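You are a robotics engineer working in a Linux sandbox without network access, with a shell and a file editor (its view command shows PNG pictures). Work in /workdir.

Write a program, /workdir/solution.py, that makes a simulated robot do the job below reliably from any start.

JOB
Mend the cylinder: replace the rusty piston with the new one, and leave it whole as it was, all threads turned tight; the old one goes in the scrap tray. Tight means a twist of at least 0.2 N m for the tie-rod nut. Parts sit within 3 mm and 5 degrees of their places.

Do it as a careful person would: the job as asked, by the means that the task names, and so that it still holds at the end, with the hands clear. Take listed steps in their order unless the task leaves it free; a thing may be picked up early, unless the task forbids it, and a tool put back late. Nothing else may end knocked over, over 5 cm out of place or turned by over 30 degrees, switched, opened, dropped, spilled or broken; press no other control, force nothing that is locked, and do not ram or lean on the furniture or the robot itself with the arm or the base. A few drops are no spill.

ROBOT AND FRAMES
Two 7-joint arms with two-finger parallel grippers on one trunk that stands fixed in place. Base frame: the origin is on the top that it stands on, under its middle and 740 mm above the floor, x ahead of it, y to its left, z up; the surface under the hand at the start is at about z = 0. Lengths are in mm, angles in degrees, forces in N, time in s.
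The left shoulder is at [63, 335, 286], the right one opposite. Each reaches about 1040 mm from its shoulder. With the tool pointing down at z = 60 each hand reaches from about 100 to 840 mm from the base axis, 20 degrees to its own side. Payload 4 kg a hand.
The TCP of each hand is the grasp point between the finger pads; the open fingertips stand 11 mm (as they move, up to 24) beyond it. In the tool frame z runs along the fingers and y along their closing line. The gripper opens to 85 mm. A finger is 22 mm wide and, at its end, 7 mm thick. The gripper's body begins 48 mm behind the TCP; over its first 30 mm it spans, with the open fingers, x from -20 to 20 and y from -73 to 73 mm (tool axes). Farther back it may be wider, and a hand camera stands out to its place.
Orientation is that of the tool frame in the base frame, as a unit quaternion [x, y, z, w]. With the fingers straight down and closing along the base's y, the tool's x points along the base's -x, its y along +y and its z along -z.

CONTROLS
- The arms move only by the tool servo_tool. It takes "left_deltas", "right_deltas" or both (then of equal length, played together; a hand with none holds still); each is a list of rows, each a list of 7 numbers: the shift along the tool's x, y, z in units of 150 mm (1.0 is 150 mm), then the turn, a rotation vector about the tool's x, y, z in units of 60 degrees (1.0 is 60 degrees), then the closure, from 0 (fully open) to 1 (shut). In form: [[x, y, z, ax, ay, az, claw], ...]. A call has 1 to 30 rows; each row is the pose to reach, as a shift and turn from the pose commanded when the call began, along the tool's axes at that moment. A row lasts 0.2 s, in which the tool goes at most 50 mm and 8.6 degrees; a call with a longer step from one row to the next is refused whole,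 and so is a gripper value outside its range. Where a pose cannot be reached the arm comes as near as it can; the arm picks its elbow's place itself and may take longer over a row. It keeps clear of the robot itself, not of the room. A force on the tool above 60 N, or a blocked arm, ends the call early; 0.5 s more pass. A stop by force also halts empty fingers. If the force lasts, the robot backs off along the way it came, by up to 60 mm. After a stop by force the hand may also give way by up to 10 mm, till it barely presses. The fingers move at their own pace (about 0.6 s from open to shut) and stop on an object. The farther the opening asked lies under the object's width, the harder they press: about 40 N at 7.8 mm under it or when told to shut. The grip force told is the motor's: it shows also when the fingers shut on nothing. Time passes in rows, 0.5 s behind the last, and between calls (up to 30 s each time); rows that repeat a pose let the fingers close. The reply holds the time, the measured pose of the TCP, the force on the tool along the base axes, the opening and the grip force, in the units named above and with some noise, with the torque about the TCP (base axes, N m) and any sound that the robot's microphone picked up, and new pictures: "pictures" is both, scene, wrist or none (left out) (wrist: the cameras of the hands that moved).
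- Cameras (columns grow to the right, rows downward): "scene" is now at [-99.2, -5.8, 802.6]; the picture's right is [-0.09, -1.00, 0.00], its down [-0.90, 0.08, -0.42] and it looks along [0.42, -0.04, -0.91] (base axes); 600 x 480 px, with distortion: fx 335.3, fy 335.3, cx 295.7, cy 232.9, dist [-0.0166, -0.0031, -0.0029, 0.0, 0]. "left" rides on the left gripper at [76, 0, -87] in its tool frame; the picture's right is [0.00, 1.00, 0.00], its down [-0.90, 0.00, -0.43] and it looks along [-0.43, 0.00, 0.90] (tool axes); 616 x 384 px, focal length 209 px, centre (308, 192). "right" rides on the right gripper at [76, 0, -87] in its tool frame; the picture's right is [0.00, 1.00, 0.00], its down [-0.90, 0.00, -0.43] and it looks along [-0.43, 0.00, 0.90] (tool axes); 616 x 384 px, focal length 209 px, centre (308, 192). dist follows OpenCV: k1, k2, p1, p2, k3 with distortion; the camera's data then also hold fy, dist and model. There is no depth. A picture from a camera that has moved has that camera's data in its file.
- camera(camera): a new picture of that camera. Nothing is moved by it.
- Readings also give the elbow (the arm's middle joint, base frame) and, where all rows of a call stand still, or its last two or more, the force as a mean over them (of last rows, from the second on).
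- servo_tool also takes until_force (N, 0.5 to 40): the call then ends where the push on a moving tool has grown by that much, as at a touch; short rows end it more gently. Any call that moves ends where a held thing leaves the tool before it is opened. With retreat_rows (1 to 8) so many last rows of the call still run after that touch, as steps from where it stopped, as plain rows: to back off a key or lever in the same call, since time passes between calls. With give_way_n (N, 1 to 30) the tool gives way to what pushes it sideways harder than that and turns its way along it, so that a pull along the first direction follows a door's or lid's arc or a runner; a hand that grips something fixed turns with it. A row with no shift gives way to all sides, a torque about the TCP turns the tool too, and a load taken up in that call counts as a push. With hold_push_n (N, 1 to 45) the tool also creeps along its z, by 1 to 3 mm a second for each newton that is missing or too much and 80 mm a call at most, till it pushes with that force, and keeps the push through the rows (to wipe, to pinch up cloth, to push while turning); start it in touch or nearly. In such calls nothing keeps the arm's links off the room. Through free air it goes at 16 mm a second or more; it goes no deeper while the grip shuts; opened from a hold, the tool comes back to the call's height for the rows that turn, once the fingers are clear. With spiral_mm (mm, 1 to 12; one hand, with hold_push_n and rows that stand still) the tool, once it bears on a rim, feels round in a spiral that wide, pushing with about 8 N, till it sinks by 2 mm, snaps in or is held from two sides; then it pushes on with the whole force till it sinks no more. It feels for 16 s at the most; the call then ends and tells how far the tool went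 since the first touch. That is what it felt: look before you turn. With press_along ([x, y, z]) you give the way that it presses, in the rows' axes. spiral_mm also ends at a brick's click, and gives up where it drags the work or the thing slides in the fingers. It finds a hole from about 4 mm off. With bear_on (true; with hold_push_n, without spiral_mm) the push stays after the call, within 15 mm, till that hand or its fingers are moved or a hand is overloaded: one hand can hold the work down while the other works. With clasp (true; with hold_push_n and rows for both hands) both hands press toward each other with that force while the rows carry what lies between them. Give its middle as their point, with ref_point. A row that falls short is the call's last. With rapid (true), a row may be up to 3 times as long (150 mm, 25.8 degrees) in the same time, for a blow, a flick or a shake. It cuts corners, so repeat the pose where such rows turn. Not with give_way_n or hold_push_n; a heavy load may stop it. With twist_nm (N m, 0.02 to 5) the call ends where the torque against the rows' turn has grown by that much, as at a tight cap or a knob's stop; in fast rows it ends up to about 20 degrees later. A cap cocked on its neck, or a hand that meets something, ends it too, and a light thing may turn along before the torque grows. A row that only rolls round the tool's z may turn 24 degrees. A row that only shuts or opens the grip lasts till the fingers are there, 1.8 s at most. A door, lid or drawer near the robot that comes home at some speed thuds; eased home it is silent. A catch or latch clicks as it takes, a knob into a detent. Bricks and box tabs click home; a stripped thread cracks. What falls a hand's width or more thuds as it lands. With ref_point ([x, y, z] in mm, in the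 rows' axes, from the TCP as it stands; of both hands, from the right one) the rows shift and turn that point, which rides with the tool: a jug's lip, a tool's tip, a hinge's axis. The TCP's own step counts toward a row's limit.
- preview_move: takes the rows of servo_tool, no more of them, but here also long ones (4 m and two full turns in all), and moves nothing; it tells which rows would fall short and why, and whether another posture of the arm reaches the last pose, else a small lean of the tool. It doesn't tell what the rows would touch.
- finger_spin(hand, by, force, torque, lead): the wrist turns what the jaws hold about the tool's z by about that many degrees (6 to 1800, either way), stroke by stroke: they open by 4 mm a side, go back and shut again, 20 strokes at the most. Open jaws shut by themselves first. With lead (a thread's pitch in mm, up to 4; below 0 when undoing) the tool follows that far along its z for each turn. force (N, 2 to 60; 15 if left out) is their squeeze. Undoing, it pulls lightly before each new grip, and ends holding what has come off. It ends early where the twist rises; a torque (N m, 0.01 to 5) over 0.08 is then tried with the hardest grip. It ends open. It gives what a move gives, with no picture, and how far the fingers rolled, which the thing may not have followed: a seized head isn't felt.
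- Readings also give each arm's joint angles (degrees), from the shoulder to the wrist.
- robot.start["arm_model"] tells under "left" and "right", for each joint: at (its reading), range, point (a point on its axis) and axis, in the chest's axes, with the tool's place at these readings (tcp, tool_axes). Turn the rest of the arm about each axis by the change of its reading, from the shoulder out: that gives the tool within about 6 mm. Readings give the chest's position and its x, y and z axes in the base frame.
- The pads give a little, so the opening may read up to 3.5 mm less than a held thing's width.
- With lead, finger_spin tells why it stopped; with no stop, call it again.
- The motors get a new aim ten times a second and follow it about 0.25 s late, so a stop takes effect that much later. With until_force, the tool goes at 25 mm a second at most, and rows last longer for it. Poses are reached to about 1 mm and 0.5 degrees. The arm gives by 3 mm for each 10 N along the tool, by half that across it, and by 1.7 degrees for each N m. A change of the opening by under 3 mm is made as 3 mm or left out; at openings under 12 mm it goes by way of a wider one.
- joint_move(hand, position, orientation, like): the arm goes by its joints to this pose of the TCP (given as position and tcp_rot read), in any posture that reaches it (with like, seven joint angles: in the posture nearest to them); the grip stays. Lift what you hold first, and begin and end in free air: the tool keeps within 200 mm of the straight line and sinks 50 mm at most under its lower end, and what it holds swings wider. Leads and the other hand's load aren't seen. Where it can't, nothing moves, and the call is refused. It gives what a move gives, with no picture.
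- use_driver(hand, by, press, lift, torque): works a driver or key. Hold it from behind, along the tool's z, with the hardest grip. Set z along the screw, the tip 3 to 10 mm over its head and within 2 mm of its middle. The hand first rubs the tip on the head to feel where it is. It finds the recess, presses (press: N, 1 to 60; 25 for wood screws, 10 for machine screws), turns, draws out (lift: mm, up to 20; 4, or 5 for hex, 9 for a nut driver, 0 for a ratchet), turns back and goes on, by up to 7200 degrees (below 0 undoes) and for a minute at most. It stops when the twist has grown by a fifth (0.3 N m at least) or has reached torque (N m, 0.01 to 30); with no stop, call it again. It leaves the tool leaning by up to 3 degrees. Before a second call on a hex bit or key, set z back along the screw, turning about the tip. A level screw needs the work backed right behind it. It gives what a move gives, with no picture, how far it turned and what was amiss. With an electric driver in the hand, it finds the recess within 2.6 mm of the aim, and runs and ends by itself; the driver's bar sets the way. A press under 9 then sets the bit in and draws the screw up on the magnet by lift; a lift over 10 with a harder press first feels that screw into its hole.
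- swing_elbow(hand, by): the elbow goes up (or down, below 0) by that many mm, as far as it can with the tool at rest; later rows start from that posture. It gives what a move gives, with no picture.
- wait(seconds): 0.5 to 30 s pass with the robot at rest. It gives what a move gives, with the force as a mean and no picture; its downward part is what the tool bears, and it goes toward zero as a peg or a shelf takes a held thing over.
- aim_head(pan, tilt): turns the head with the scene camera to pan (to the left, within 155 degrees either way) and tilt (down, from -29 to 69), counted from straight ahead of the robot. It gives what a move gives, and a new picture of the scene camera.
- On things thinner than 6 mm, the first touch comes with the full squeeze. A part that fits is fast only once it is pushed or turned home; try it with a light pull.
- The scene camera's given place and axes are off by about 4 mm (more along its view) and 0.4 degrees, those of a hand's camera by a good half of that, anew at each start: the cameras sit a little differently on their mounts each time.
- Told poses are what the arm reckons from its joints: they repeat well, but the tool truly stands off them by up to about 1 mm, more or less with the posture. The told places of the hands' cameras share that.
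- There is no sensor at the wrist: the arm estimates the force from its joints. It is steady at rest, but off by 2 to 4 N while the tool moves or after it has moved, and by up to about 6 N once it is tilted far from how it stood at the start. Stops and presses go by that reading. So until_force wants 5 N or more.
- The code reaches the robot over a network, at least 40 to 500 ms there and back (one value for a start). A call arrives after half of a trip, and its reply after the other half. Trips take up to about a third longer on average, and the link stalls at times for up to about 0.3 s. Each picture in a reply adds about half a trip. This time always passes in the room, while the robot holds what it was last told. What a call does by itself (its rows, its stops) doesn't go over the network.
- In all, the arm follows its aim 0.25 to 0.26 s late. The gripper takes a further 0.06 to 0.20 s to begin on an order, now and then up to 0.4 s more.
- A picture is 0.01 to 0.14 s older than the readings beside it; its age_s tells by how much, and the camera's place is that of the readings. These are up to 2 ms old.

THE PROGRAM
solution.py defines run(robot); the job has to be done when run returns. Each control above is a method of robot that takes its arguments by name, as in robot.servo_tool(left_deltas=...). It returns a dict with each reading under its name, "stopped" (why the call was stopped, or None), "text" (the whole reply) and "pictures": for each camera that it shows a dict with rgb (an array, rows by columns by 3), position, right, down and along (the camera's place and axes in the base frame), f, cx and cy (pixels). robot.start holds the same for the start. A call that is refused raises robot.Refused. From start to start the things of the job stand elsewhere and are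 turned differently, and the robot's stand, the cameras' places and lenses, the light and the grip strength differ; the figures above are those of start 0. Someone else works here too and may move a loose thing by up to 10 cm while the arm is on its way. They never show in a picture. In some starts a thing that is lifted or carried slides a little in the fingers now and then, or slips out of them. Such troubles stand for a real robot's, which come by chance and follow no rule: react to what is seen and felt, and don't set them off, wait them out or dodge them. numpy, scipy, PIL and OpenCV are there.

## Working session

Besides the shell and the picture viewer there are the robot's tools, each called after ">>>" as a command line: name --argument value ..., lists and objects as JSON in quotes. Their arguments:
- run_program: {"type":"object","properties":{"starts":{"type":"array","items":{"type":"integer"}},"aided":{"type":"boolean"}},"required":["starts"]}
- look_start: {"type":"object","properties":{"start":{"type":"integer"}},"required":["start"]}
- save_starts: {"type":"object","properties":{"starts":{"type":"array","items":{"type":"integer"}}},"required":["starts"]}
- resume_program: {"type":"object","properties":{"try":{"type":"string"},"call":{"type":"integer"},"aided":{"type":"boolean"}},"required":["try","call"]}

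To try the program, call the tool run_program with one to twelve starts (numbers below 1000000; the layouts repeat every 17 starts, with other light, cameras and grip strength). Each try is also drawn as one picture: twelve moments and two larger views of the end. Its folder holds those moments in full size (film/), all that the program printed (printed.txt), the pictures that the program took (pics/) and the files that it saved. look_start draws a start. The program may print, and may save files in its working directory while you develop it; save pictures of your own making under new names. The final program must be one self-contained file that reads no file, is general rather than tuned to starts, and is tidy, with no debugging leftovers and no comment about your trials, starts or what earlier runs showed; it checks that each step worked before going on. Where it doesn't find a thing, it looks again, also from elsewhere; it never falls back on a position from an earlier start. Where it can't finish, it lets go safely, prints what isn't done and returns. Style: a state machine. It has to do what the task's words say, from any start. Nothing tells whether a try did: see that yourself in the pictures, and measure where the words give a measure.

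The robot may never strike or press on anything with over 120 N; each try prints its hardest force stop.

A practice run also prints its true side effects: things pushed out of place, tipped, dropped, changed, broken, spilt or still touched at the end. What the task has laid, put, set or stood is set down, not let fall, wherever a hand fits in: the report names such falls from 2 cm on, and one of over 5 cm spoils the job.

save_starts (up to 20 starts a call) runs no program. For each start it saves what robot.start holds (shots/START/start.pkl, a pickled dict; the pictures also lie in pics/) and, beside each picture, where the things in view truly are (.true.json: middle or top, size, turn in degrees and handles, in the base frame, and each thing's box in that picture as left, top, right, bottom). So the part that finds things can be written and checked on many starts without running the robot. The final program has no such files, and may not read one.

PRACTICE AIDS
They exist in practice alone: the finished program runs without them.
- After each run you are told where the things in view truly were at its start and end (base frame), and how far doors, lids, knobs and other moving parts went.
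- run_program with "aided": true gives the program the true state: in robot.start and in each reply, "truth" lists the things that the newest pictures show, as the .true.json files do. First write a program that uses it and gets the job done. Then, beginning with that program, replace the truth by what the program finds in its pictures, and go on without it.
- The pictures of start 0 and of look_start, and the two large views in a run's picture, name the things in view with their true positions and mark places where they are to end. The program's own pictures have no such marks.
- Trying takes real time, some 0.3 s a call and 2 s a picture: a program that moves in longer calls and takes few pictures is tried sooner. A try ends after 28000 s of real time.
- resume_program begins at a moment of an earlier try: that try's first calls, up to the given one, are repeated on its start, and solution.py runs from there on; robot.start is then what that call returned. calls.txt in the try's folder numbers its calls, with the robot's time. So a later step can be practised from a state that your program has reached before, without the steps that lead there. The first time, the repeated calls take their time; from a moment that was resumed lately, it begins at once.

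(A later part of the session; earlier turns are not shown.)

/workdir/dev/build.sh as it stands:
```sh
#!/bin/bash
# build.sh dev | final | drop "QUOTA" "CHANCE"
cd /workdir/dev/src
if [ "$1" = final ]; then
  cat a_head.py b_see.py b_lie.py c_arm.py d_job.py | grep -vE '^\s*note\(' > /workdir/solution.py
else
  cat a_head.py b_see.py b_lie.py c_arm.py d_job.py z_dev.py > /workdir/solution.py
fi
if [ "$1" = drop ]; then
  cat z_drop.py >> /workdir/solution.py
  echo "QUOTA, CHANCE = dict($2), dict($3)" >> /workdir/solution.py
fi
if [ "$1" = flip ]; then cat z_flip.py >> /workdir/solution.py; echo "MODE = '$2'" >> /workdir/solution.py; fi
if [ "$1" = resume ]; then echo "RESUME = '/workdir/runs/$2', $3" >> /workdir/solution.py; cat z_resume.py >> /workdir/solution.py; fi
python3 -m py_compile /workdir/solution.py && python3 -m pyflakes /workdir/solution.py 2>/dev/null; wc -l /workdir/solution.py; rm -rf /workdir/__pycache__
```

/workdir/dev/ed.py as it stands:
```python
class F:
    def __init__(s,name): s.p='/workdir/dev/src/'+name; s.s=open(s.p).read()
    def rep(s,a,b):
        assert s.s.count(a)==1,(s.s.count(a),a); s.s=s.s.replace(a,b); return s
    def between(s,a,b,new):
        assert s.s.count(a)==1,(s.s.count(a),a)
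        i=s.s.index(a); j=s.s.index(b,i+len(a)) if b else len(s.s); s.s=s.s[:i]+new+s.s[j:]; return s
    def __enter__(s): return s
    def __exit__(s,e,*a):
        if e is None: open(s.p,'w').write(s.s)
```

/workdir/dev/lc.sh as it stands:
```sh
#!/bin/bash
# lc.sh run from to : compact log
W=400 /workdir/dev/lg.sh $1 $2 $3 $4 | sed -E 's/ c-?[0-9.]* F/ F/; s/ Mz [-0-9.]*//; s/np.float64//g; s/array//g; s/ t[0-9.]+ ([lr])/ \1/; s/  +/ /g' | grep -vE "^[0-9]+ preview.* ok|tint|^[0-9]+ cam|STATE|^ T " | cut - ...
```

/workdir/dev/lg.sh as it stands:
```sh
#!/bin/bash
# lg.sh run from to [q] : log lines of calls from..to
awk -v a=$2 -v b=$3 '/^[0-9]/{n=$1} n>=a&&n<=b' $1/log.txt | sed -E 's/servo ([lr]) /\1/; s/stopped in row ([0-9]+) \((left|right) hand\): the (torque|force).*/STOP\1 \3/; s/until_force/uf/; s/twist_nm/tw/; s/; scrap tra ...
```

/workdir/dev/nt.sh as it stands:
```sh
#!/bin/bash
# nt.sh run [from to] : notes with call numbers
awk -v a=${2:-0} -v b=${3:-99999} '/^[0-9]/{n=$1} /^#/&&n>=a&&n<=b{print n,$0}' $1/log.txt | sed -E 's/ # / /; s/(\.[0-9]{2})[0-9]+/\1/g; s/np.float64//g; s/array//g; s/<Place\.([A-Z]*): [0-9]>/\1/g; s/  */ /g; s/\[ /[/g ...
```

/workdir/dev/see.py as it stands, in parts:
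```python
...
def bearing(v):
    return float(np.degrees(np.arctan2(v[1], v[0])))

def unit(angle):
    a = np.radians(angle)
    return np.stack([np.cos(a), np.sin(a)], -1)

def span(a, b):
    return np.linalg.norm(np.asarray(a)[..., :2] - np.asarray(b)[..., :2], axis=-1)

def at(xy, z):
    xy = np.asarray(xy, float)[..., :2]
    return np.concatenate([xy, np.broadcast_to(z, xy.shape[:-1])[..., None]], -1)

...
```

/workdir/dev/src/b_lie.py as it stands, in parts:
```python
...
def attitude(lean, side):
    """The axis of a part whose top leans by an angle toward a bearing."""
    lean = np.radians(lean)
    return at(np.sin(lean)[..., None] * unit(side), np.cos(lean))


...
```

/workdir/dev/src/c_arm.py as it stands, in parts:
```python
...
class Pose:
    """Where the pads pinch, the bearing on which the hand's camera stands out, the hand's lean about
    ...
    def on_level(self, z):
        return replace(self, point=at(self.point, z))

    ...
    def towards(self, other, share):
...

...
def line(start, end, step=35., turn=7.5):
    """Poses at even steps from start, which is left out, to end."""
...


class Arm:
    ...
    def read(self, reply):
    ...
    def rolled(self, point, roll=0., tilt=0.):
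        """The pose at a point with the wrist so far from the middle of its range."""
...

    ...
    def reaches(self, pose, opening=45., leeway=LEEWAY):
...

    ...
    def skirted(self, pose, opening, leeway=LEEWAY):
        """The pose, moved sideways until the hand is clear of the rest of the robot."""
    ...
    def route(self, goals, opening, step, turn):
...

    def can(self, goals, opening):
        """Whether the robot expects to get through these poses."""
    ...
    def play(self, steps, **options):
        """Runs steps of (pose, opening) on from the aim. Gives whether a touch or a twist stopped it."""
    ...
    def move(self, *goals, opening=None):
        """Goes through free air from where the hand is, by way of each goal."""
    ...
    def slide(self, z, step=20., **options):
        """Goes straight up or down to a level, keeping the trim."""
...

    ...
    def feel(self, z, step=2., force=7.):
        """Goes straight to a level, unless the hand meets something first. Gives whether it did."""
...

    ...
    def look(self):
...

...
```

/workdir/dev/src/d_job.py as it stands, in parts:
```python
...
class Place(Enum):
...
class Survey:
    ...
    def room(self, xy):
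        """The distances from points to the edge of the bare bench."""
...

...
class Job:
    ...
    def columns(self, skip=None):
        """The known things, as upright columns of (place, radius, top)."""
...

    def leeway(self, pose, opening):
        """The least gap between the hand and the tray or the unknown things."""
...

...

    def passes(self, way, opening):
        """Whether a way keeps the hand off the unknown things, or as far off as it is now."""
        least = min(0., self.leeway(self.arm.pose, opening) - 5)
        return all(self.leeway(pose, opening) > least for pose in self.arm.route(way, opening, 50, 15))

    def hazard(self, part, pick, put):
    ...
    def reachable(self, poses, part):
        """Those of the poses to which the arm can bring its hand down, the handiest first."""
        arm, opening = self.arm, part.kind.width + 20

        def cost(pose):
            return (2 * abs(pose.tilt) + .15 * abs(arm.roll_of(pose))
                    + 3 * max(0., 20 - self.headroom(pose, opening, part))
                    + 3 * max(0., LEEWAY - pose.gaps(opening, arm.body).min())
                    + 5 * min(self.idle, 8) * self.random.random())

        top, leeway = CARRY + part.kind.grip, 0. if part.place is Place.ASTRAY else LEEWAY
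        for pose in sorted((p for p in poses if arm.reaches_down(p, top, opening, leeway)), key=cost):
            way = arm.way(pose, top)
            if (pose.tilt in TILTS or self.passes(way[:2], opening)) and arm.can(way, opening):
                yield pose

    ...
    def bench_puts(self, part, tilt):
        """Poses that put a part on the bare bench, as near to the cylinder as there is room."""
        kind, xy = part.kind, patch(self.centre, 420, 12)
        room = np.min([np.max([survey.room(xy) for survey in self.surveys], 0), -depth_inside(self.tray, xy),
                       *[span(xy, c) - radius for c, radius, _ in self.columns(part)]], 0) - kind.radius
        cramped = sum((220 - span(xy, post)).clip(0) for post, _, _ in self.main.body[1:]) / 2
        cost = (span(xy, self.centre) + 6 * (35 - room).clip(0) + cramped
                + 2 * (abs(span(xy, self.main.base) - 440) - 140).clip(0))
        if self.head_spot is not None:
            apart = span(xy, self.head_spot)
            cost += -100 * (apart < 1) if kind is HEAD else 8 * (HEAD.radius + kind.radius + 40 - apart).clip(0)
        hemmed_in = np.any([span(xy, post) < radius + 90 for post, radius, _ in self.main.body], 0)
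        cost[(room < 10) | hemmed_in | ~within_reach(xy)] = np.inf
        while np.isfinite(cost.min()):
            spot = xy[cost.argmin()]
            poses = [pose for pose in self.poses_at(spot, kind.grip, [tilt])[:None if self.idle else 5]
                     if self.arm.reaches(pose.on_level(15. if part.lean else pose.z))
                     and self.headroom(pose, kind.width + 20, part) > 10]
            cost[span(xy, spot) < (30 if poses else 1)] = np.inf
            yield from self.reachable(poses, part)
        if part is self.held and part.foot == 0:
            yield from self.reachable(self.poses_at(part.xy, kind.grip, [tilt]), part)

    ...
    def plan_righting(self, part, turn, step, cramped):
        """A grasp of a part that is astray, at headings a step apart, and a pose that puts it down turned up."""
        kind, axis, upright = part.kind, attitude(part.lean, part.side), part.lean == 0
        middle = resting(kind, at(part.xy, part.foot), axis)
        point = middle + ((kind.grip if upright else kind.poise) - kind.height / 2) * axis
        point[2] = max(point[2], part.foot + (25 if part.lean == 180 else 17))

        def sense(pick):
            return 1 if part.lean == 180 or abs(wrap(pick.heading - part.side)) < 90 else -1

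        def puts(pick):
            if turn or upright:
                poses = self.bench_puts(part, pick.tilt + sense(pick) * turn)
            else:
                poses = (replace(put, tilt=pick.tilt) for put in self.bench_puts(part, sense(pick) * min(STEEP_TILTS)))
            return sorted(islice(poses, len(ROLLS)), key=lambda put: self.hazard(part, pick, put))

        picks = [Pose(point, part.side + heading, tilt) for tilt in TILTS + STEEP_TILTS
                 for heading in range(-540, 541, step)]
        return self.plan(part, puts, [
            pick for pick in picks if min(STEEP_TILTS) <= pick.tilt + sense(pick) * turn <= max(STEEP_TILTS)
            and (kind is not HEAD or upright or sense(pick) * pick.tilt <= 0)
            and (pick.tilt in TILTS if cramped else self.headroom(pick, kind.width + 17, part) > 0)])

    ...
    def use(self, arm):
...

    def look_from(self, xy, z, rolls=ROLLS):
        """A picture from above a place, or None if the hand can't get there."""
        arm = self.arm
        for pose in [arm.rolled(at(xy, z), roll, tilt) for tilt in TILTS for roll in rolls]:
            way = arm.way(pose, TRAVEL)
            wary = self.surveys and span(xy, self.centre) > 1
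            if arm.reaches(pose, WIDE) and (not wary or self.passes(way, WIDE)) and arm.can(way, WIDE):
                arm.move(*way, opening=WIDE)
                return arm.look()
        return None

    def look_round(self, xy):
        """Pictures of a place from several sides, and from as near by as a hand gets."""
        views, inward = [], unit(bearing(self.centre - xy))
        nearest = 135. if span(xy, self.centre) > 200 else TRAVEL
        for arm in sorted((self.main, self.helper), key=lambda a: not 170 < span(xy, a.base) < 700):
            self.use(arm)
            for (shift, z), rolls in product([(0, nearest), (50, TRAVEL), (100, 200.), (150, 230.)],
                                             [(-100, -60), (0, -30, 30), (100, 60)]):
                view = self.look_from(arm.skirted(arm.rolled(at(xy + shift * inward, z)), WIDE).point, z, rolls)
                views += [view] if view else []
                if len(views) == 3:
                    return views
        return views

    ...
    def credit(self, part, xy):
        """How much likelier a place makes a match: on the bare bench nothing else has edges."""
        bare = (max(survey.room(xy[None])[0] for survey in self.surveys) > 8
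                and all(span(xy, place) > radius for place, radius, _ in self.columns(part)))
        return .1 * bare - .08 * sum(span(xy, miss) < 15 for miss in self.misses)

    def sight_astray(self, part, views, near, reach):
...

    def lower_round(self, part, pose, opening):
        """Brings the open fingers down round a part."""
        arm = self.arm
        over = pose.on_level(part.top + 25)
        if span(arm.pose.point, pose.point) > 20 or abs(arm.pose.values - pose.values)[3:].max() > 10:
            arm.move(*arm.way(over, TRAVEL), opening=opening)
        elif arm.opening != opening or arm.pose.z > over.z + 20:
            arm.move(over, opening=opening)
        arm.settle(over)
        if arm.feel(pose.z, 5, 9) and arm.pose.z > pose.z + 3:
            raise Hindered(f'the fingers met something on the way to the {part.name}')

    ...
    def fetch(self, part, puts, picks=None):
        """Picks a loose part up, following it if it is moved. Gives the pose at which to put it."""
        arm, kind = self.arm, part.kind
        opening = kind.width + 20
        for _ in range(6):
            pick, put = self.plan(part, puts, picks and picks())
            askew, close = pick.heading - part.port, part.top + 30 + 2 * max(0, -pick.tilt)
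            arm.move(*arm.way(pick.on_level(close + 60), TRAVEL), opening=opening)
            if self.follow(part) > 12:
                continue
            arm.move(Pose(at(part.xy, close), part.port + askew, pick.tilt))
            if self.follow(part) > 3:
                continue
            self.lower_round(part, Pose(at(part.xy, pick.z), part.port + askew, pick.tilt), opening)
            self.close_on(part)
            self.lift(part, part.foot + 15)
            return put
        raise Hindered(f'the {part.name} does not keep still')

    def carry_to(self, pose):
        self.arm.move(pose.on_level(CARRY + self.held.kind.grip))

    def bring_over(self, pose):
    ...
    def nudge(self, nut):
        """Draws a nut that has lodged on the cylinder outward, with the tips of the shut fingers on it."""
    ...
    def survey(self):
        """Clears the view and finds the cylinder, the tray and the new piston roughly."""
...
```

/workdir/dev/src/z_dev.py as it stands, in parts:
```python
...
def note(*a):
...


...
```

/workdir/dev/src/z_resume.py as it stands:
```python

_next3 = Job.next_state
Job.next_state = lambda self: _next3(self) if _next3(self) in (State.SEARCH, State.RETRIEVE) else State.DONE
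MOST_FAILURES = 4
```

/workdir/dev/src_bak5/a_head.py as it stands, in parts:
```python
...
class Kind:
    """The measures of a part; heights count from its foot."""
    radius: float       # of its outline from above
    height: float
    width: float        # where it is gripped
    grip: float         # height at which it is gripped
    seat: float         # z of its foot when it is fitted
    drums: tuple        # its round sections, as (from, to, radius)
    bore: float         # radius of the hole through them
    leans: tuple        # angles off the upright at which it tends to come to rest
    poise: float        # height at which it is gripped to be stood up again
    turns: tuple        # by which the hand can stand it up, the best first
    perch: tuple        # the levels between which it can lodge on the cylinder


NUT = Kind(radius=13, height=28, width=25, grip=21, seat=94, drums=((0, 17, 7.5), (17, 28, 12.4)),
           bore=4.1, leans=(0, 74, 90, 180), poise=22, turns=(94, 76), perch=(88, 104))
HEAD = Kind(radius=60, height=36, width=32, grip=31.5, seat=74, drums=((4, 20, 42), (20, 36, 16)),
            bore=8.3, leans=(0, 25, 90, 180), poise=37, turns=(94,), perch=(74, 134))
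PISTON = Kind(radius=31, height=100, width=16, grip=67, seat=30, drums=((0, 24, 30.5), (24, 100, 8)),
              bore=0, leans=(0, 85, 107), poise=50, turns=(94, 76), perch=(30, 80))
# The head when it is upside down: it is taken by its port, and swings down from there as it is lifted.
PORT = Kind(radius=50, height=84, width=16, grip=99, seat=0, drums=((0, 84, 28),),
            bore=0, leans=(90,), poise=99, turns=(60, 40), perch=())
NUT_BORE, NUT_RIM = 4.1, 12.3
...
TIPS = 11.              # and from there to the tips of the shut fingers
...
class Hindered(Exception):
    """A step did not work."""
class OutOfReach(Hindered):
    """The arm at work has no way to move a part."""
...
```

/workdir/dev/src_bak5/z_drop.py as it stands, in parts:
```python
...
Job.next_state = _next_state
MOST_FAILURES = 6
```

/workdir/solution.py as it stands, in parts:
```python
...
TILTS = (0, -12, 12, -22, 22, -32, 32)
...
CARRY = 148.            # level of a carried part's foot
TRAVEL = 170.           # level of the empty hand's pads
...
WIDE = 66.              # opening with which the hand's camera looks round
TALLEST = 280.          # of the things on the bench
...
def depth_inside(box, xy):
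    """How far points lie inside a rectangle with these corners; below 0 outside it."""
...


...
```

View /tmp/a.png

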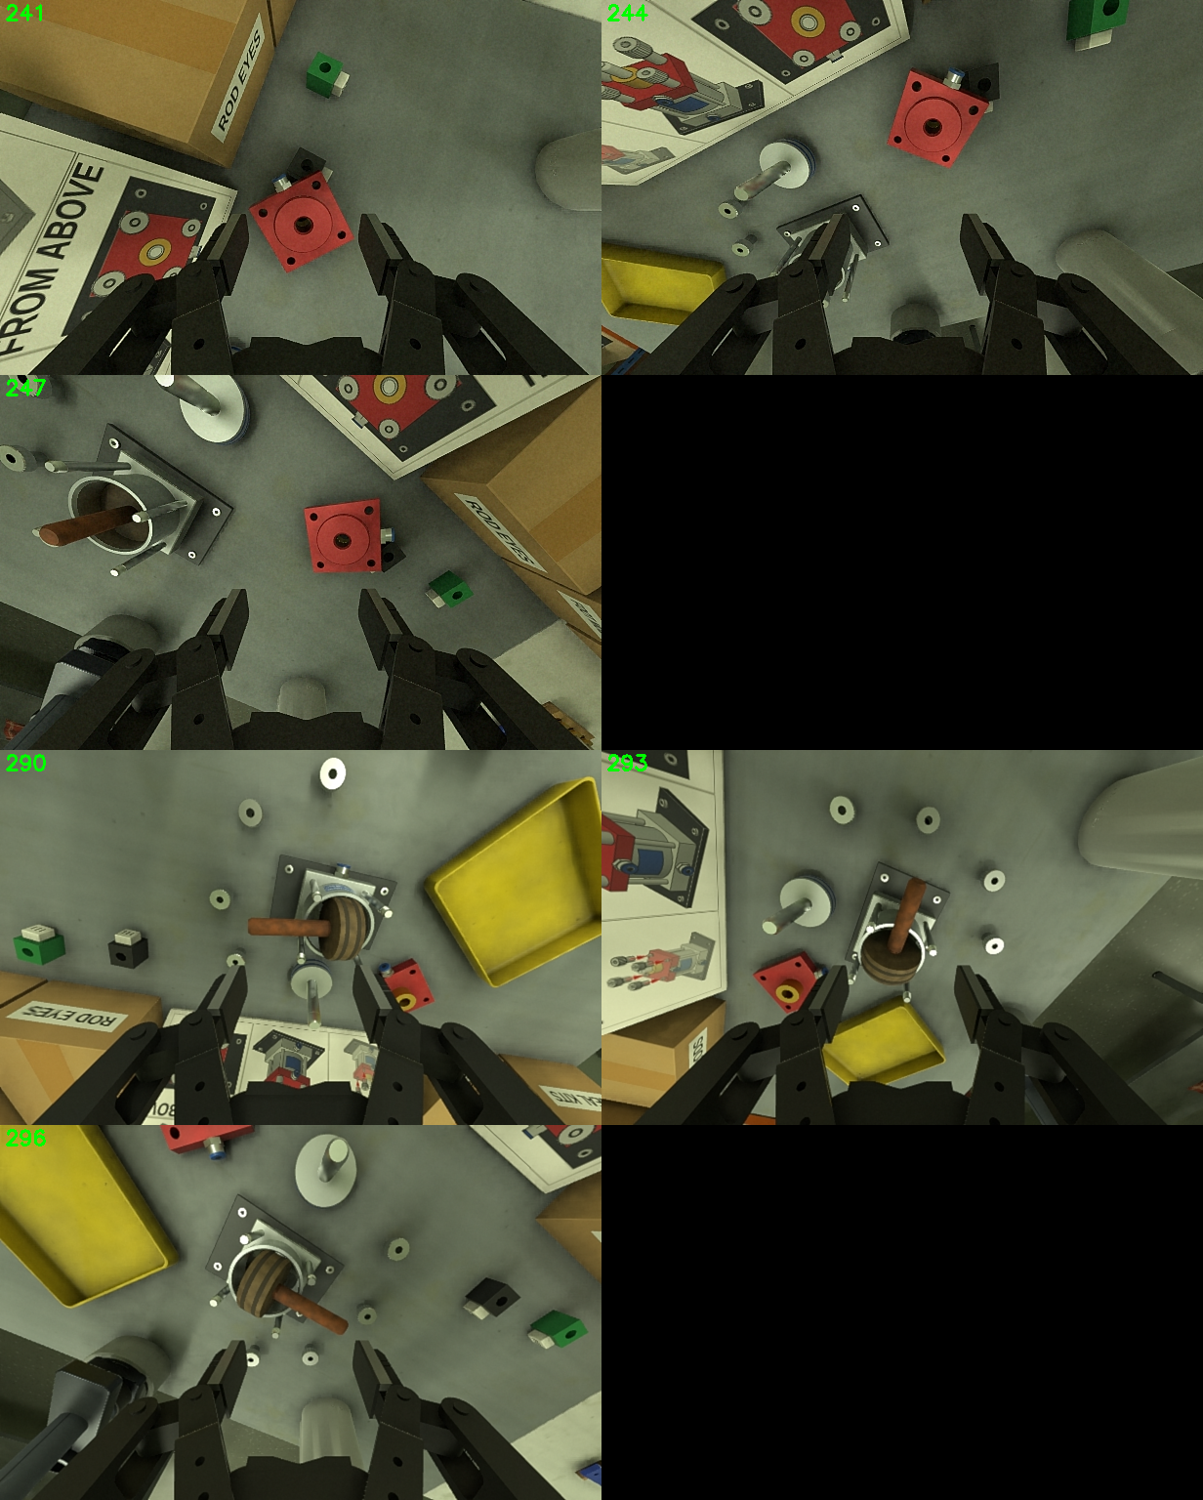

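```bash
cd /workdir && cp dev/src_bak5/*.py dev/src/ && sed -i 's/^MOST_FAILURES = 6$//' dev/src/z_drop.py && grep -n "note(" dev/src/d_job.py | cut -c1-140 && python3 - <<'E'
exec(open('/workdir/dev/ed.py').read())
with F('d_job.py') as f:
    f.rep('''    def passes(self, way, opening):
        """Whether a way keeps the hand off the unknown things, or as far off as it is now."""
        least = min(0., self.leeway(self.arm.pose, opening) - 5)
        return all(self.leeway(pose, opening) > least for pose in self.arm.route(way, opening, 50, 15))
''','''    def room(self, part, xy):
        """The distances from places to the edge of the bare bench, or to the things other than this part."""
        return np.min([np.max([survey.room(xy) for survey in self.surveys], 0), -depth_inside(self.tray, xy),
                       *[span(xy, place) - radius for place, radius, _ in self.columns(part)]], 0)

    def keeps_off(self, poses, opening, *like):
        """Whether the hand is off the unknown things at these poses, or as far off as now or at the other ones."""
        if not self.surveys:
            return True
        least = min(0., *(self.leeway(pose, opening) - 5 for pose in (self.arm.pose, *like)))
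        return all(self.leeway(pose, opening) > least for pose in poses)

    def clear_way(self, goal, level, opening):
        """A way to a pose that keeps the hand off the unknown things: across on a level, bowed toward the
        robot, or above them all. None if the arm can take none of these."""
        arm = self.arm
        first, over, _ = plain = arm.way(goal, level)
        middle = first.towards(over, .5)
        bowed = [[first, replace(middle, point=middle.point - (back, 0, 0)), over, goal] for back in (0, 40, 80)]
        for way in (plain, *bowed, arm.way(goal, TALLEST + 20)):
            if self.keeps_off(arm.route(way[:-1], opening, 50, 15), opening, over) and arm.can(way, opening):
                note('way', 'plain' if way is plain else len(way), way[1].values)
                return way
        note('way none')
        return None
''')
    f.rep('''            if (pose.tilt in TILTS or self.passes(way[:2], opening)) and arm.can(way, opening):
''','''            if (pose.tilt in TILTS or self.keeps_off(way[1:2], opening)) and arm.can(way, opening):
''')
    f.rep('''        room = np.min([np.max([survey.room(xy) for survey in self.surveys], 0), -depth_inside(self.tray, xy),
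                       *[span(xy, c) - radius for c, radius, _ in self.columns(part)]], 0) - kind.radius
''','''        room = self.room(part, xy) - kind.radius
''')
    f.rep('''            way = arm.way(pose, TRAVEL)
            wary = self.surveys and span(xy, self.centre) > 1
            if arm.reaches(pose, WIDE) and (not wary or self.passes(way, WIDE)) and arm.can(way, WIDE):
                arm.move(*way, opening=WIDE)
                return arm.look()
''','''            free = self.keeps_off([pose], WIDE) or span(xy, self.centre) < 1
            way = free and arm.reaches(pose, WIDE) and self.clear_way(pose, TRAVEL, WIDE)
            if way:
                arm.move(*way, opening=WIDE)
                return arm.look()
''')
    f.rep('''        views, inward = [], unit(bearing(self.centre - xy))
        nearest = 135. if span(xy, self.centre) > 200 else TRAVEL
''','''        views, inward, back = [], unit(bearing(self.centre - xy)), unit(180)
        stands = [(xy, 135. if span(xy, self.centre) > 200 else TRAVEL), (xy + 50 * inward, TRAVEL),
                  (xy + 70 * back, TRAVEL), (xy + 100 * inward, 200.), (xy + 150 * inward, 230.), (xy, TALLEST + 20)]
''')
    f.rep('''            for (shift, z), rolls in product([(0, nearest), (50, TRAVEL), (100, 200.), (150, 230.)],
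                                             [(-100, -60), (0, -30, 30), (100, 60)]):
                view = self.look_from(arm.skirted(arm.rolled(at(xy + shift * inward, z)), WIDE).point, z, rolls)
''','''            for (stand, z), rolls in product(stands, [(-100, -60), (0, -30, 30), (100, 60)]):
                view = self.look_from(arm.skirted(arm.rolled(at(stand, z)), WIDE).point, z, rolls)
''')
    f.rep('''    def lower_round(self, part, pose, opening):
''','''    def go_to(self, goal, level, opening):
        self.arm.move(*(self.clear_way(goal, level, opening) or self.arm.way(goal, level)), opening=opening)

    def lower_round(self, part, pose, opening):
''')
    f.rep('''            arm.move(*arm.way(over, TRAVEL), opening=opening)
''','''            self.go_to(over, TRAVEL, opening)
''')
    f.rep('''            arm.move(*arm.way(pick.on_level(close + 60), TRAVEL), opening=opening)
''','''            self.go_to(pick.on_level(close + 60), TRAVEL, opening)
''')
    f.rep('''        self.arm.move(pose.on_level(CARRY + self.held.kind.grip))
''','''        level = CARRY + self.held.kind.grip
        self.go_to(pose.on_level(level), level, self.arm.opening)
''')
E
grep -n "def nudge" -A18 dev/src/d_job.py; grep -n "def retrieve" -A10 dev/src/d_job.py;  grep -n "def move" -A12 dev/src/c_arm.py
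```

```text
355:        note('examine', near, len(views), seen)
363:        note('astray', likeness, floor, floor is not None and (lean_of(axis), bearing(axis)))
385:        note('changes', *[(round(c[0], 2), c[1].round()) for c in changes])
457:        note('hold', offsets)
599:        note('calibrated', mount, centre, turn, misfit, port)
655:            note('tray depth', depth_inside(tray, put.point))
711:        note('tight', nut.undone)
726:        note('nuts', [span(xy, corners(self.centre, self.turn)).min() for xy in seen])
732:        note('port', port)
766:        note('righting', part.lean, turn, pick.values, put.values)
854:            note('STATE', state.name)
525:    def nudge(self, nut):
526-        """Draws a nut that has lodged on the cylinder outward, with the tips of the shut fingers on it."""
527-        self.use(self.main)
528-        arm, out, nut.place = self.arm, bearing(nut.xy - self.centre), Place.LOST
529-        crown = at(nut.xy + (NUT.poise - NUT.height / 2) * attitude(nut.lean, nut.side)[:2], nut.top + TIPS + 4)
530-        poses = [Pose(crown, out + heading, tilt) for tilt in TILTS for heading in range(-540, 541, 180)]
531-        pose = next(self.reachable(poses, nut), None)
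532-        if pose is None:
533-            raise OutOfReach(nut)
534-        self.lower_round(nut, pose, 0.)
535-        if not arm.feel(pose.z - 14):
536-            raise Hindered('the fingers missed the nut')
537-        drawn = replace(arm.aim, point=arm.aim.point + at(20 * unit(out), 0))
538-        arm.play([(step, 0.) for step in line(arm.aim, drawn, 4)], until_force=20)
539-        arm.slide(TRAVEL)
540-
541-    # ------------------------------------------------------------ turning nuts
542-
543-    def roll_to(self, nut, heading, undone, opening):
772:    def retrieve(self):
773-        """Brings a part that is astray to a free spot, stood up if the hand has room to turn it."""
774-        part = next(part for part in self.parts if part.place is Place.ASTRAY)
775-        part.retrievals += 1
776-        if part.kind is NUT and span(part.xy, self.centre) < 75 and part.retrievals % 2 == 0:
777-            return self.nudge(part)
778-        along, round_about = 180 if part.lean % 180 else 30, 180 if part.lean and part.kind is not NUT else 30
779-        roomy = dict.fromkeys([*[(min(part.lean, turn), along, False) for turn in (*part.kind.turns, 0)],
780-                               (0, round_about, False)])
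781-        arms = self.main, self.helper
782-        for arm, (turn, *way) in [*product(arms, roomy), *product(arms, [(0., round_about, True)])]:
180:    def move(self, *goals, opening=None):
181-        """Goes through free air from where the hand is, by way of each goal."""
182-        self.aim = self.pose
183-        poses, opening = [self.pose], self.opening if opening is None else opening
184-        for goal in goals:
185-            if np.abs(goal.values - poses[-1].values).max() > 1 or goal is goals[-1]:
186-                poses += self.arc(poses[-1], goal, opening, 35, 7.5) + [goal] * (goal is not goals[-1])
187-        self.play([(pose, opening) for pose in poses[1:]])
188-        if np.linalg.norm(self.pose.point - goals[-1].point) > 15:
189-            raise Hindered('the hand did not arrive')
190-
191-    def overhead(self, pose):
192-        """An upright pose above all things on the bench, as near to another as the arm gets up there."""
```

```bash
cd /workdir && python3 - <<'E'
exec(open('/workdir/dev/ed.py').read())
with F('a_head.py') as f:
    f.rep("    poise: float        # height at which it is gripped to be stood up again","    poises: tuple       # heights at which it is gripped to be stood up again, the best first")
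    f.rep("poise=22,","poises=(22,),"); f.rep("poise=37,","poises=(37,),"); f.rep("poise=50,","poises=(50, 82),"); f.rep("poise=99,","poises=(99,),")
with F('d_job.py') as f:
    f.rep('''        bowed = [[first, replace(middle, point=middle.point - (back, 0, 0)), over, goal] for back in (0, 40, 80)]
''','''        bowed = [[first, arm.skirted(replace(middle, point=middle.point - (back, 0, 0)), opening), over, goal]
                 for back in (0, 40, 80)]
''')
    f.rep('''        point = middle + ((kind.grip if upright else kind.poise) - kind.height / 2) * axis
''','''        height = kind.grip if upright else kind.poises[self.balks(part.xy) % len(kind.poises)]
        point = middle + (height - kind.height / 2) * axis
''')
    f.rep('''        return .1 * bare - .08 * sum(span(xy, miss) < 15 for miss in self.misses)
''','''        return .1 * bare - .08 * self.balks(xy)
''')
    f.rep('''    def keeps_off(self''','''    def balks(self, xy):
        """How often a fallen part could not be gripped at a place."""
        return sum(span(xy, miss) < 15 for miss in self.misses)

    def keeps_off(self''')
    f.between('    def nudge(self, nut):','    # ------------------------------------------------------------ turning nuts','''    def nudge(self, part):
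        """Draws a part that is hemmed in to where it has more room, with the tips of the shut fingers on it."""
        self.use(self.main)
        arm, kind, part.place = self.arm, part.kind, Place.LOST
        sides = np.arange(0, 360, 15.)
        ring = part.xy + (kind.radius + 30) * unit(sides)
        in_tray = depth_inside(self.tray, part.xy) > 0
        out = sides[np.argmax(depth_inside(self.tray, ring) if in_tray else self.room(part, ring))]
        off_middle = NUT.poises[0] - NUT.height / 2 if kind is NUT else 0.
        crown = at(part.xy + off_middle * attitude(part.lean, part.side)[:2], part.top + TIPS + 4)
        poses = [Pose(crown, out + heading, tilt) for tilt in TILTS for heading in range(-720, 541, 180)]
        pose = next(self.reachable(poses, part), None)
        if pose is None:
            raise OutOfReach(part)
        note('nudge', out, pose.values)
        self.lower_round(part, pose, 0.)
        if not arm.feel(part.foot + TIPS + 14):
            raise Hindered(f'the fingers missed the {part.name}')
        drawn = replace(arm.aim, point=arm.aim.point + at((14 + kind.radius / 2) * unit(out), 0))
        arm.play([(step, 0.) for step in line(arm.aim, drawn, 4)], until_force=20)
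        arm.slide(TRAVEL)

''')
    f.rep('''        if part.kind is NUT and span(part.xy, self.centre) < 75 and part.retrievals % 2 == 0:
            return self.nudge(part)
''','''        lodged = part.kind is NUT and span(part.xy, self.centre) < 75
        if (lodged or (self.balks(part.xy) > 1 and part.kind is not PISTON)) and part.retrievals % 2 == 0:
            return self.nudge(part)
''')
E
grep -n "def between" -A8 dev/ed.py; grep -n "poise\b\|passes(" dev/src/*.py; awk 'length>120' dev/src/[a-d]_*.py; grep -n -B2 -A3 "turning nuts" dev/src/d_job.py; ls runs/043_start326/*.pkl runs/043_start327/*.pkl runs/043_start336/*.pkl runs/043_start328/*.pkl| xargs -n1 basename | tr '\n' ' '; sed -i 's/MOST_FAILURES = 4/MOST_FAILURES = 7/' dev/src/z_resume.py; W=100 dev/nt.sh runs/043_start336 974 980;  W=100 dev/nt.sh runs/043_start326 226 232; W=100 dev/nt.sh runs/043_start327 260 266
```

```text
5:    def between(s,a,b,new):
6-        assert s.s.count(a)==1,(s.s.count(a),a)
7-        i=s.s.index(a); j=s.s.index(b,i+len(a)) if b else len(s.s); s.s=s.s[:i]+new+s.s[j:]; return s
8-    def __enter__(s): return s
9-    def __exit__(s,e,*a):
10-        if e is None: open(s.p,'w').write(s.s)
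551-        arm.slide(TRAVEL)
552-
553:    # ------------------------------------------------------------ turning nuts
554-
555-    def roll_to(self, nut, heading, undone, opening):
556-        """The steps that roll the hand about a nut's axis."""
job_228.pkl job_276.pkl job_314.pkl job_354.pkl job_395.pkl job_434.pkl job_474.pkl job_513.pkl job_553.pkl job_590.pkl job_637.pkl job_679.pkl job_717.pkl job_72.pkl job_806.pkl views.pkl job_1002.pkl job_262.pkl job_327.pkl job_368.pkl job_405.pkl job_442.pkl job_514.pkl job_629.pkl job_667.pkl job_704.pkl job_741.pkl job_778.pkl job_78.pkl job_850.pkl job_965.pkl views.pkl job_127.pkl job_169.pkl job_205.pkl job_275.pkl job_380.pkl job_420.pkl job_461.pkl job_510.pkl job_683.pkl job_73.pkl job_747.pkl job_789.pkl job_830.pkl job_876.pkl job_918.pkl views.pkl job_1010.pkl job_1198.pkl job_1379.pkl job_1552.pkl job_162.pkl job_1622.pkl job_1815.pkl job_1978.pkl job_2144.pkl job_2364.pkl job_2409.pkl job_249.pkl job_2597.pkl job_2789.pkl job_2975.pkl job_313.pkl job_364.pkl job_429.pkl job_452.pkl job_506.pkl job_553.pkl job_599.pkl job_633.pkl job_682.pkl job_732.pkl job_781.pkl job_831.pkl job_976.pkl views.pkl 974 PRINT _fit_nut_logged: the part has slipped out of the fingers
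976 STATE SEARCH
226 PRINT remove_head: the part has slipped out of the fingers
228 STATE SEARCH
260 PRINT scrap_piston: the part has slipped out of the fingers
262 STATE SEARCH
```

```bash
cd /workdir && dev/build.sh resume 043_start326 228
```

```text
1943 /workdir/solution.py
```

>>> resume_program --try "043_start326" --call 228 --aided true

```text
start 326: the program ran to its end; ended at 1077 s after 236 calls; force stops 0; side effects: none; picture: runs/044_start326/film.png
truly, at the start (base frame, mm): new piston middle [384.0, 25.0, 50.0], turned -171.0 degrees; cylinder head middle [247.0, 39.0, 92.0], turned -90.0 degrees; tie-rod nut middle [223.0, 70.0, 108.0], turned -90.0 degrees; tie-rod nut middle [223.0, 8.0, 108.0], turned -90.0 degrees; tie-rod nut middle [285.0, 70.0, 108.0], turned -90.0 degrees; tie-rod nut middle [285.0, 8.0, 108.0], turned -90.0 degrees; rusty piston middle [254.0, 39.0, 80.0], turned -90.0 degrees; scrap tray top [274.0, 376.0, 4.0], turned -127.0 degrees; cylinder leaflet middle [541.0, 40.0, 133.0], turned -89.0 degrees; stock carton middle [599.0, 356.0, 45.0], turned -91.0 degrees; stock carton middle [599.0, 536.0, 60.0], turned -89.0 degrees; black solenoid middle [369.0, -221.0, 16.0], turned -93.0 degrees; scrap tray middle [274.0, 376.0, 15.0], turned -127.0 degrees; stock carton middle [599.0, -278.0, 50.0], turned -89.0 degrees; green solenoid middle [389.0, -341.0, 16.0], turned -99.0 degrees
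truly, at the end (base frame, mm): new piston middle [384.0, 25.0, 50.0], turned -171.0 degrees; cylinder head middle [366.0, -171.0, 24.0], turned -134.0 degrees; tie-rod nut middle [362.0, 135.0, 14.0], turned -128.0 degrees; tie-rod nut middle [218.0, 170.0, 14.0], turned -152.0 degrees; tie-rod nut middle [300.0, 169.0, 14.0], turned -166.0 degrees; tie-rod nut middle [146.0, 122.0, 14.0], turned -97.0 degrees; rusty piston middle [254.0, 39.0, 80.0], turned -90.0 degrees; scrap tray top [274.0, 376.0, 4.0], turned -127.0 degrees; scrap tray middle [274.0, 376.0, 15.0], turned -127.0 degrees; green solenoid middle [389.0, -341.0, 16.0], turned -99.0 degrees
retrieve: the fingers met something on the way to the head
retrieve: the fingers met something on the way to the head
retrieve: the fingers met something on the way to the head
retrieve: the fingers met something on the way to the head
retrieve: the arm falls short
retrieve: the fingers met something on the way to the head
retrieve: the fingers met something on the way to the head
Not done: the rusty piston is not in the tray; the new piston is not fitted; the head is not on the cylinder; not all the nuts are back on and tight; the work has not passed the last check.
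```

```bash
cd /workdir && W=130 dev/nt.sh runs/044_start326 | grep -v "tint\|STATE\|way plain" | head -40; dev/build.sh resume 043_start327 262
```

```text
229 way 4 [250.78 -152.88 174.7 -12.47 -0.07 -0.04]
232 way 4 [250.98 -152.85 170.1 -12.46 0.01 0.21]
237 examine [290.78 -152.93] 3 []
237 astray 0.93 [361.32 -162.87 0.42] ((177.31), 69.27)
242 way 3 [361.32 -162.87 300 59.02 -12 0 ]
248 examine [361.32 -162.87] 3 []
248 astray 0.94 [361.17 -164.36 0 ] ((177.27), -154.19)
253 righting 90.0 0.0 [403.53 -202.5 28 138 -32 0 ] [38.22 147.17 99 172.61 -32 0 ]
254 way 4 [323.53 -202.5 235 138 -16 0 ]
258 PRINT retrieve: the fingers met something on the way to the head
261 way 4 [302.39 -183.39 170 53.21 -9.97 -0.09]
269 examine [361.17 -164.36] 3 []
269 astray 0.8 [362.66 -164.89 0.01] ((179.01), -84.80)
274 righting 90.0 0.0 [400.8 -207.25 28.01 132 -22 0 ] [38.22 147.17 99 212.61 -22 0 ]
278 PRINT retrieve: the fingers met something on the way to the head
287 way 3 [362.66 -164.89 300 58.61 -12 0 ]
293 examine [362.66 -164.89] 3 []
293 astray 0.77 [361.28 -164.44 0.15] ((176.56), -175.17)
298 righting 90.0 0.0 [402.28 -204.03 28.15 136 -32 0 ] [38.22 147.17 99 212.61 -32 0 ]
299 way 4 [362.28 -204.03 235 136 -16 0 ]
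305 PRINT retrieve: the fingers met something on the way to the head
314 way 3 [361.28 -164.44 300 58.79 -12 0 ]
320 examine [361.28 -164.44] 3 []
320 astray 0.7 [360.92 -163.98 0.05] ((177.99), -151.56)
321 nudge 180.0 [360.92 -163.98 100.05 0 12 0 ]
322 way 4 [321.15 -164.17 170 64.62 -0.22 -0.03]
331 way 4 [320.88 -164.13 170 13.77 5.2 0.03]
336 examine [360.92 -163.98] 3 []
336 astray 0.68 [361.12 -164.66 0 ] ((176.99), -168.27)
341 righting 90.0 0.0 [402.12 -204.25 28 136 -12 0 ] [38.22 147.17 99 132.61 -12 0 ]
345 PRINT retrieve: the fingers met something on the way to the head
354 way 3 [361.12 -164.66 300 58.77 -12 0 ]
360 examine [361.12 -164.66] 3 []
360 astray 0.62 [360.96 -164.02 0 ] ((177.74), 177.73)
361 nudge 180.0 [360.96 -164.02 100 0 22 0 ]
362 way 4 [320.67 -164.41 170 64.39 5.02 -0 ]
368 PRINT retrieve: the arm falls short
377 way 3 [360.96 -164.02 300 58.88 -12 0 ]
385 way none
388 examine [360.96 -164.02] 3 []
1943 /workdir/solution.py
```

>>> resume_program --try "043_start327" --call 262 --aided true

```text
start 327: the program ran to its end; ended at 872 s after 115 calls; force stops 0; side effects: none; picture: runs/045_start327/film.png
truly, at the start (base frame, mm): new piston middle [369.0, -108.0, 50.0], turned -109.0 degrees; cylinder head middle [247.0, -111.0, 92.0], turned -90.0 degrees; tie-rod nut middle [223.0, -80.0, 108.0], turned -90.0 degrees; tie-rod nut middle [223.0, -142.0, 108.0], turned -90.0 degrees; tie-rod nut middle [285.0, -80.0, 108.0], turned -90.0 degrees; tie-rod nut middle [285.0, -142.0, 108.0], turned -90.0 degrees; rusty piston middle [254.0, -111.0, 80.0], turned -90.0 degrees; scrap tray top [193.0, 120.0, 4.0], turned -126.0 degrees; cylinder leaflet middle [573.0, -111.0, 133.0], turned -87.0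 degrees; black solenoid middle [369.0, -371.0, 16.0], turned -93.0 degrees; stock carton middle [599.0, -428.0, 50.0], turned -89.0 degrees; green solenoid middle [389.0, -491.0, 16.0], turned -99.0 degrees; scrap tray middle [193.0, 120.0, 15.0], turned -126.0 degrees; stock carton middle [599.0, 206.0, 45.0], turned -91.0 degrees; stock carton middle [599.0, -608.0, 65.0], turned -90.0 degrees
truly, at the end (base frame, mm): new piston middle [369.0, -108.0, 50.0], turned -109.0 degrees; cylinder head middle [357.0, 27.0, 18.0], turned -45.0 degrees; tie-rod nut middle [268.0, -246.0, 14.0], turned -164.0 degrees; tie-rod nut middle [171.0, -220.0, 14.0], turned -165.0 degrees; tie-rod nut middle [123.0, -148.0, 14.0], turned -7.0 degrees; tie-rod nut middle [352.0, -220.0, 14.0], turned -156.0 degrees; rusty piston middle [383.0, 182.0, 50.0], turned 33.0 degrees; scrap tray top [193.0, 120.0, 4.0], turned -126.0 degrees; green solenoid middle [389.0, -491.0, 16.0], turned -99.0 degrees; black solenoid middle [369.0, -371.0, 16.0], turned -93.0 degrees
retrieve: the fingers met something on the way to the rusty piston
The cylinder is mended.
```

```bash
cd /workdir && W=130 dev/nt.sh runs/045_start327 | grep -v "tint\|STATE\|way plain" | head -40; dev/build.sh resume 043_start336 976
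```

```text
271 examine [230.28 23.11] 3 []
271 astray 0.2 [218.55 49.53 1.42] ((107.13), 37.47)
277 changes (0.15, ([317, -210])) (0.07, ([296, -210])) (0.07, ([434, -18]))
287 examine [317 -210] 3 []
287 astray 0.62 [257.83 -147.24 47.88] ((79.16), -84.64)
296 examine [257.83 -147.24] 3 []
296 astray 0.64 [258.15 -146.95 47.18] ((78.27), -84.70)
298 righting 78.28 78.28 [258.15 -146.95 87.2 -84.71 -22 0 ] [386.6 189.35 67 56.7 56.28 0 ]
301 PRINT retrieve: the fingers met something on the way to the rusty piston
312 examine [258.15 -146.95] 3 []
312 astray 0.56 [258.29 -147.27 46.8 ] ((78.11), -84.77)
318 righting 78.12 0.0 [261.14 -178.46 93.52 -84.77 0 0 ] [38.6 -170.65 67 -12.45 0 0 ]
340 way 3 [38.38 -160.36 300 -122.52 0 0 ]
345 examine [39.76 -171.15] 3 []
345 astray 0.76 [35.02 -152.57 0 ] ((106.46), -24.36)
347 righting 106.47 94 [35.02 -152.57 21.88 -24.37 -32 0 ] [386.6 189.35 67 56.7 62 0 ]
365 way 3 [387.28 189.01 300 -123.31 0 0 ]
372 way 4 [347.74 188.51 170 11.72 6.16 0.14]
374 examine [387.28 189.01] 3 [(([382.96, 183.19]), 0.0, 0.0, BENCH), (([382.88, 182.98]), 0.0, 0.0, BENCH), (([382.82, 182.75]), 
377 PRINT The cylinder is mended.
1943 /workdir/solution.py
```

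>>> resume_program --try "043_start336" --call 976 --aided true

```text
start 336: the program ran to its end; ended at 2128 s after 45 calls; force stops 0; side effects: cy nut0 was dropped, not set down; cy head was dropped, not set down; cy piston old was dropped, not set down; picture: runs/046_start336/film.png
truly, at the start (base frame, mm): new piston middle [215.0, -356.0, 50.0], turned -142.0 degrees; cylinder head middle [197.0, -161.0, 92.0], turned -90.0 degrees; tie-rod nut middle [173.0, -130.0, 108.0], turned -90.0 degrees; tie-rod nut middle [173.0, -192.0, 108.0], turned -90.0 degrees; tie-rod nut middle [235.0, -130.0, 108.0], turned -90.0 degrees; tie-rod nut middle [235.0, -192.0, 108.0], turned -90.0 degrees; rusty piston middle [204.0, -161.0, 80.0], turned -90.0 degrees; scrap tray top [163.0, 67.0, 4.0], turned -99.0 degrees; stock carton middle [549.0, -478.0, 50.0], turned -90.0 degrees; green solenoid middle [339.0, -541.0, 16.0], turned -99.0 degrees; cylinder leaflet middle [404.0, -161.0, 133.0], turned -90.0 degrees; stock carton middle [549.0, -658.0, 65.0], turned -90.0 degrees; black solenoid middle [319.0, -421.0, 16.0], turned -93.0 degrees; stock carton middle [549.0, 156.0, 45.0], turned -91.0 degrees
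truly, at the end (base frame, mm): new piston middle [204.0, -161.0, 80.0], turned -138.0 degrees; cylinder head middle [197.0, -159.0, 117.0], turned -111.0 degrees; tie-rod nut middle [286.0, 89.0, 14.0], turned -48.0 degrees; tie-rod nut middle [334.0, 235.0, 14.0], turned 180.0 degrees; tie-rod nut middle [72.0, -124.0, 14.0], turned -67.0 degrees; tie-rod nut middle [274.0, 198.0, 14.0], turned -78.0 degrees; rusty piston middle [162.0, 77.0, 54.0], turned -77.0 degrees; scrap tray top [163.0, 67.0, 4.0], turned -99.0 degrees; green solenoid middle [339.0, -541.0, 16.0], turned -99.0 degrees; black solenoid middle [319.0, -421.0, 16.0], turned -93.0 degrees; stock carton middle [549.0, -478.0, 50.0], turned -90.0 degrees; stock carton middle [549.0, -658.0, 65.0], turned -90.0 degrees
search: the hand did not arrive
The cylinder is mended.
```

```bash
cd /workdir && W=130 dev/nt.sh runs/046_start336 | grep -v "tint\|STATE\|way plain" | head -50
```

```text
978 PRINT search: the hand did not arrive
984 way 4 [194.08 67.9 170.28 -115.73 4.91 -0.02]
989 examine [343.98 67.99] 3 [(([322.95, 163.41]), 0.0, 0.0, BENCH), (([322.65, 164.29]), 0.0, 0.0, BENCH)]
991 righting 0.0 0.0 [322.8 163.85 21 120 0 0 ] [71.89 -124.84 21 -168.5 0 0 ]
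992 way 4 [258.38 116.02 170.12 64.65 15.89 -0.01]
1001 way 3 [71.89 -124.84 300 -168.5 0 0 ]
1017 examine [71.7 -124.27] 3 [(([71.65, -124.31]), 0.0, 0.0, BENCH), (([71.92, -124.11]), 0.0, 0.0, BENCH), (([71.83, -123.66]), 
1021 PRINT The cylinder is mended.
```

```bash
cd /workdir && dev/lc.sh runs/044_start326 320 331 | cut -c1-150; dev/lc.sh runs/044_start326 360 370 | cut -c1-220; grep "  T " runs/044_start326/log.txt | tr ';' '\n' | grep head | uniq
```

```text
# examine [ 361.28 -164.44] 3 []
# astray 0.7 [ 360.92 -163.98 0.05] ((177.9934693035779), -151.56704226100337)
# nudge 180 [ 360.92 -163.98 100.05 0. 12. 0. ]
# way 4 [ 321.15 -164.17 170. 64.62 -0.22 -0.03]
323 r n=24 o=0 p 361.3 -163.6 109.5 h-0.1 t11.8 F 2.1 -1.2 1.6 w 0 38.7 
324 ruf=9 n=2 o=0 p 362 -163.5 100 h-0.1 t11.9 F 1.5 -0.7 2.6 w 0 38.2 
325 ruf=7 n=30 o=0 p 362.1 -162.7 51.8 h-0.1 t11.9 F 1.9 -1.5 1.1 w 0 38.9 stopped in row 28 (right hand): the forc 
326 ruf=20 n=10 o=0 p 322.5 -163.1 51.7 h-0.1 t11.9 F 2.2 0 0.5 w 0 38.3 
327 r n=6 o=0 p 322.6 -163.4 170.3 h-0.1 t11.9 F 1.5 -0.8 0.3 w 0 38.5 
# way plain [ 360.92 -163.98 170. -31.11 22. 0. ]
329 r n=7 o=66 p 360.8 -164.3 134.8 h-31.4 t22.4 F -0.5 -1.5 1.8 w 66.4 0.1 
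# way 4 [ 320.88 -164.13 170. 13.77 5.2 0.03]
# examine [ 361.12 -164.66] 3 []
# astray 0.62 [ 360.96 -164.02 0. ] ((177.74707375432195), 177.73776069165748)
# nudge 180 [ 360.96 -164.02 100. 0. 22. 0. ]
# way 4 [ 320.67 -164.41 170. 64.39 5.02 -0. ]
363 r n=25 o=0 p 361.3 -164.8 109.6 h0 t21.8 F 1.4 -0.5 1.2 w 0 36.1 
364 r n=1 o=0 p 361.7 -164.2 110.1 h0 t21.9 F 1.8 -0.6 1.5 w 0 36.2 
365 r n=1 o=0 p 360.9 -163.6 110.1 h0 t21.9 F 0.7 -1.7 0.6 w 0 36.2 
366 ruf=9 n=2 o=0 p 360.6 -163.4 100 h0 t21.9 F 1.2 -1.5 1.8 w 0 36.3 
367 ruf=7 n=30 o=0 p 361.5 -162.9 51.3 h0 t22.4 F 1.2 1 3.2 w 0 36.1 stopped in row 27 (right hand): the forc 
368 ruf=20 n=10 o=0 p 330.9 -162.4 51.6 h0 t21.9 F -0.4 -1.1 0.8 w 0 36.7 right hand out of reach, approached as far as the arm can: row 9 (row 9: joi
# PRINT retrieve: the arm falls short
369 r n=2 o=9 p 331.2 -162.2 51.7 h0 t22 F 0.4 -1.5 0.3 w 9.9 0.1 
370 r n=6 o=9 p 330.4 -162.7 170 h0 t22 F 1.7 -1 0.8 w 9.9 0 
 head 367,-169,24 y-134.0 t163
 head 367,-170,24 y-134.0 t163
 head 367,-171,24 y-134.0 t163
 head 367,-171,24 y-135.0 t163
 head 366,-171,24 y-134.0 t163
```

```bash
cd /workdir && python3 - <<'E'
exec(open('/workdir/dev/ed.py').read())
with F('d_job.py') as f:
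    f.rep('''        arm.play([(step, 0.) for step in line(arm.aim, drawn, 4)], until_force=20)
        arm.slide(TRAVEL)
''','''        arm.play([(step, 0.) for step in [arm.aim] * 5 + line(arm.aim, drawn, 3)], hold_push_n=8)
        arm.move(arm.pose.on_level(TRAVEL))
''')
E
dev/build.sh resume 043_start326 228
```

```text
1943 /workdir/solution.py
```

>>> resume_program --try "043_start326" --call 228 --aided true

```text
start 326: the program ran to its end; ended at 1094 s after 224 calls; force stops 0; side effects: none; picture: runs/047_start326/film.png
truly, at the start (base frame, mm): new piston middle [384.0, 25.0, 50.0], turned -171.0 degrees; cylinder head middle [247.0, 39.0, 92.0], turned -90.0 degrees; tie-rod nut middle [223.0, 70.0, 108.0], turned -90.0 degrees; tie-rod nut middle [223.0, 8.0, 108.0], turned -90.0 degrees; tie-rod nut middle [285.0, 70.0, 108.0], turned -90.0 degrees; tie-rod nut middle [285.0, 8.0, 108.0], turned -90.0 degrees; rusty piston middle [254.0, 39.0, 80.0], turned -90.0 degrees; scrap tray top [274.0, 376.0, 4.0], turned -127.0 degrees; cylinder leaflet middle [541.0, 40.0, 133.0], turned -89.0 degrees; stock carton middle [599.0, 356.0, 45.0], turned -91.0 degrees; stock carton middle [599.0, 536.0, 60.0], turned -89.0 degrees; black solenoid middle [369.0, -221.0, 16.0], turned -93.0 degrees; scrap tray middle [274.0, 376.0, 15.0], turned -127.0 degrees; stock carton middle [599.0, -278.0, 50.0], turned -89.0 degrees; green solenoid middle [389.0, -341.0, 16.0], turned -99.0 degrees
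truly, at the end (base frame, mm): new piston middle [384.0, 25.0, 50.0], turned -171.0 degrees; cylinder head middle [339.0, -226.0, 24.0], turned -154.0 degrees; tie-rod nut middle [362.0, 135.0, 14.0], turned -128.0 degrees; tie-rod nut middle [218.0, 170.0, 14.0], turned -152.0 degrees; tie-rod nut middle [300.0, 169.0, 14.0], turned -166.0 degrees; tie-rod nut middle [146.0, 122.0, 14.0], turned -97.0 degrees; rusty piston middle [254.0, 39.0, 80.0], turned -90.0 degrees; scrap tray top [274.0, 376.0, 4.0], turned -127.0 degrees; scrap tray middle [274.0, 376.0, 15.0], turned -127.0 degrees; green solenoid middle [389.0, -341.0, 16.0], turned -99.0 degrees
retrieve: the fingers met something on the way to the head
retrieve: the fingers met something on the way to the head
retrieve: the fingers met something on the way to the head
retrieve: the fingers met something on the way to the head
retrieve: the arm falls short
retrieve: the fingers met something on the way to the head
retrieve: the part has slipped out of the fingers
Not done: the rusty piston is not in the tray; the new piston is not fitted; the head is not on the cylinder; not all the nuts are back on and tight; the work has not passed the last check.
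```

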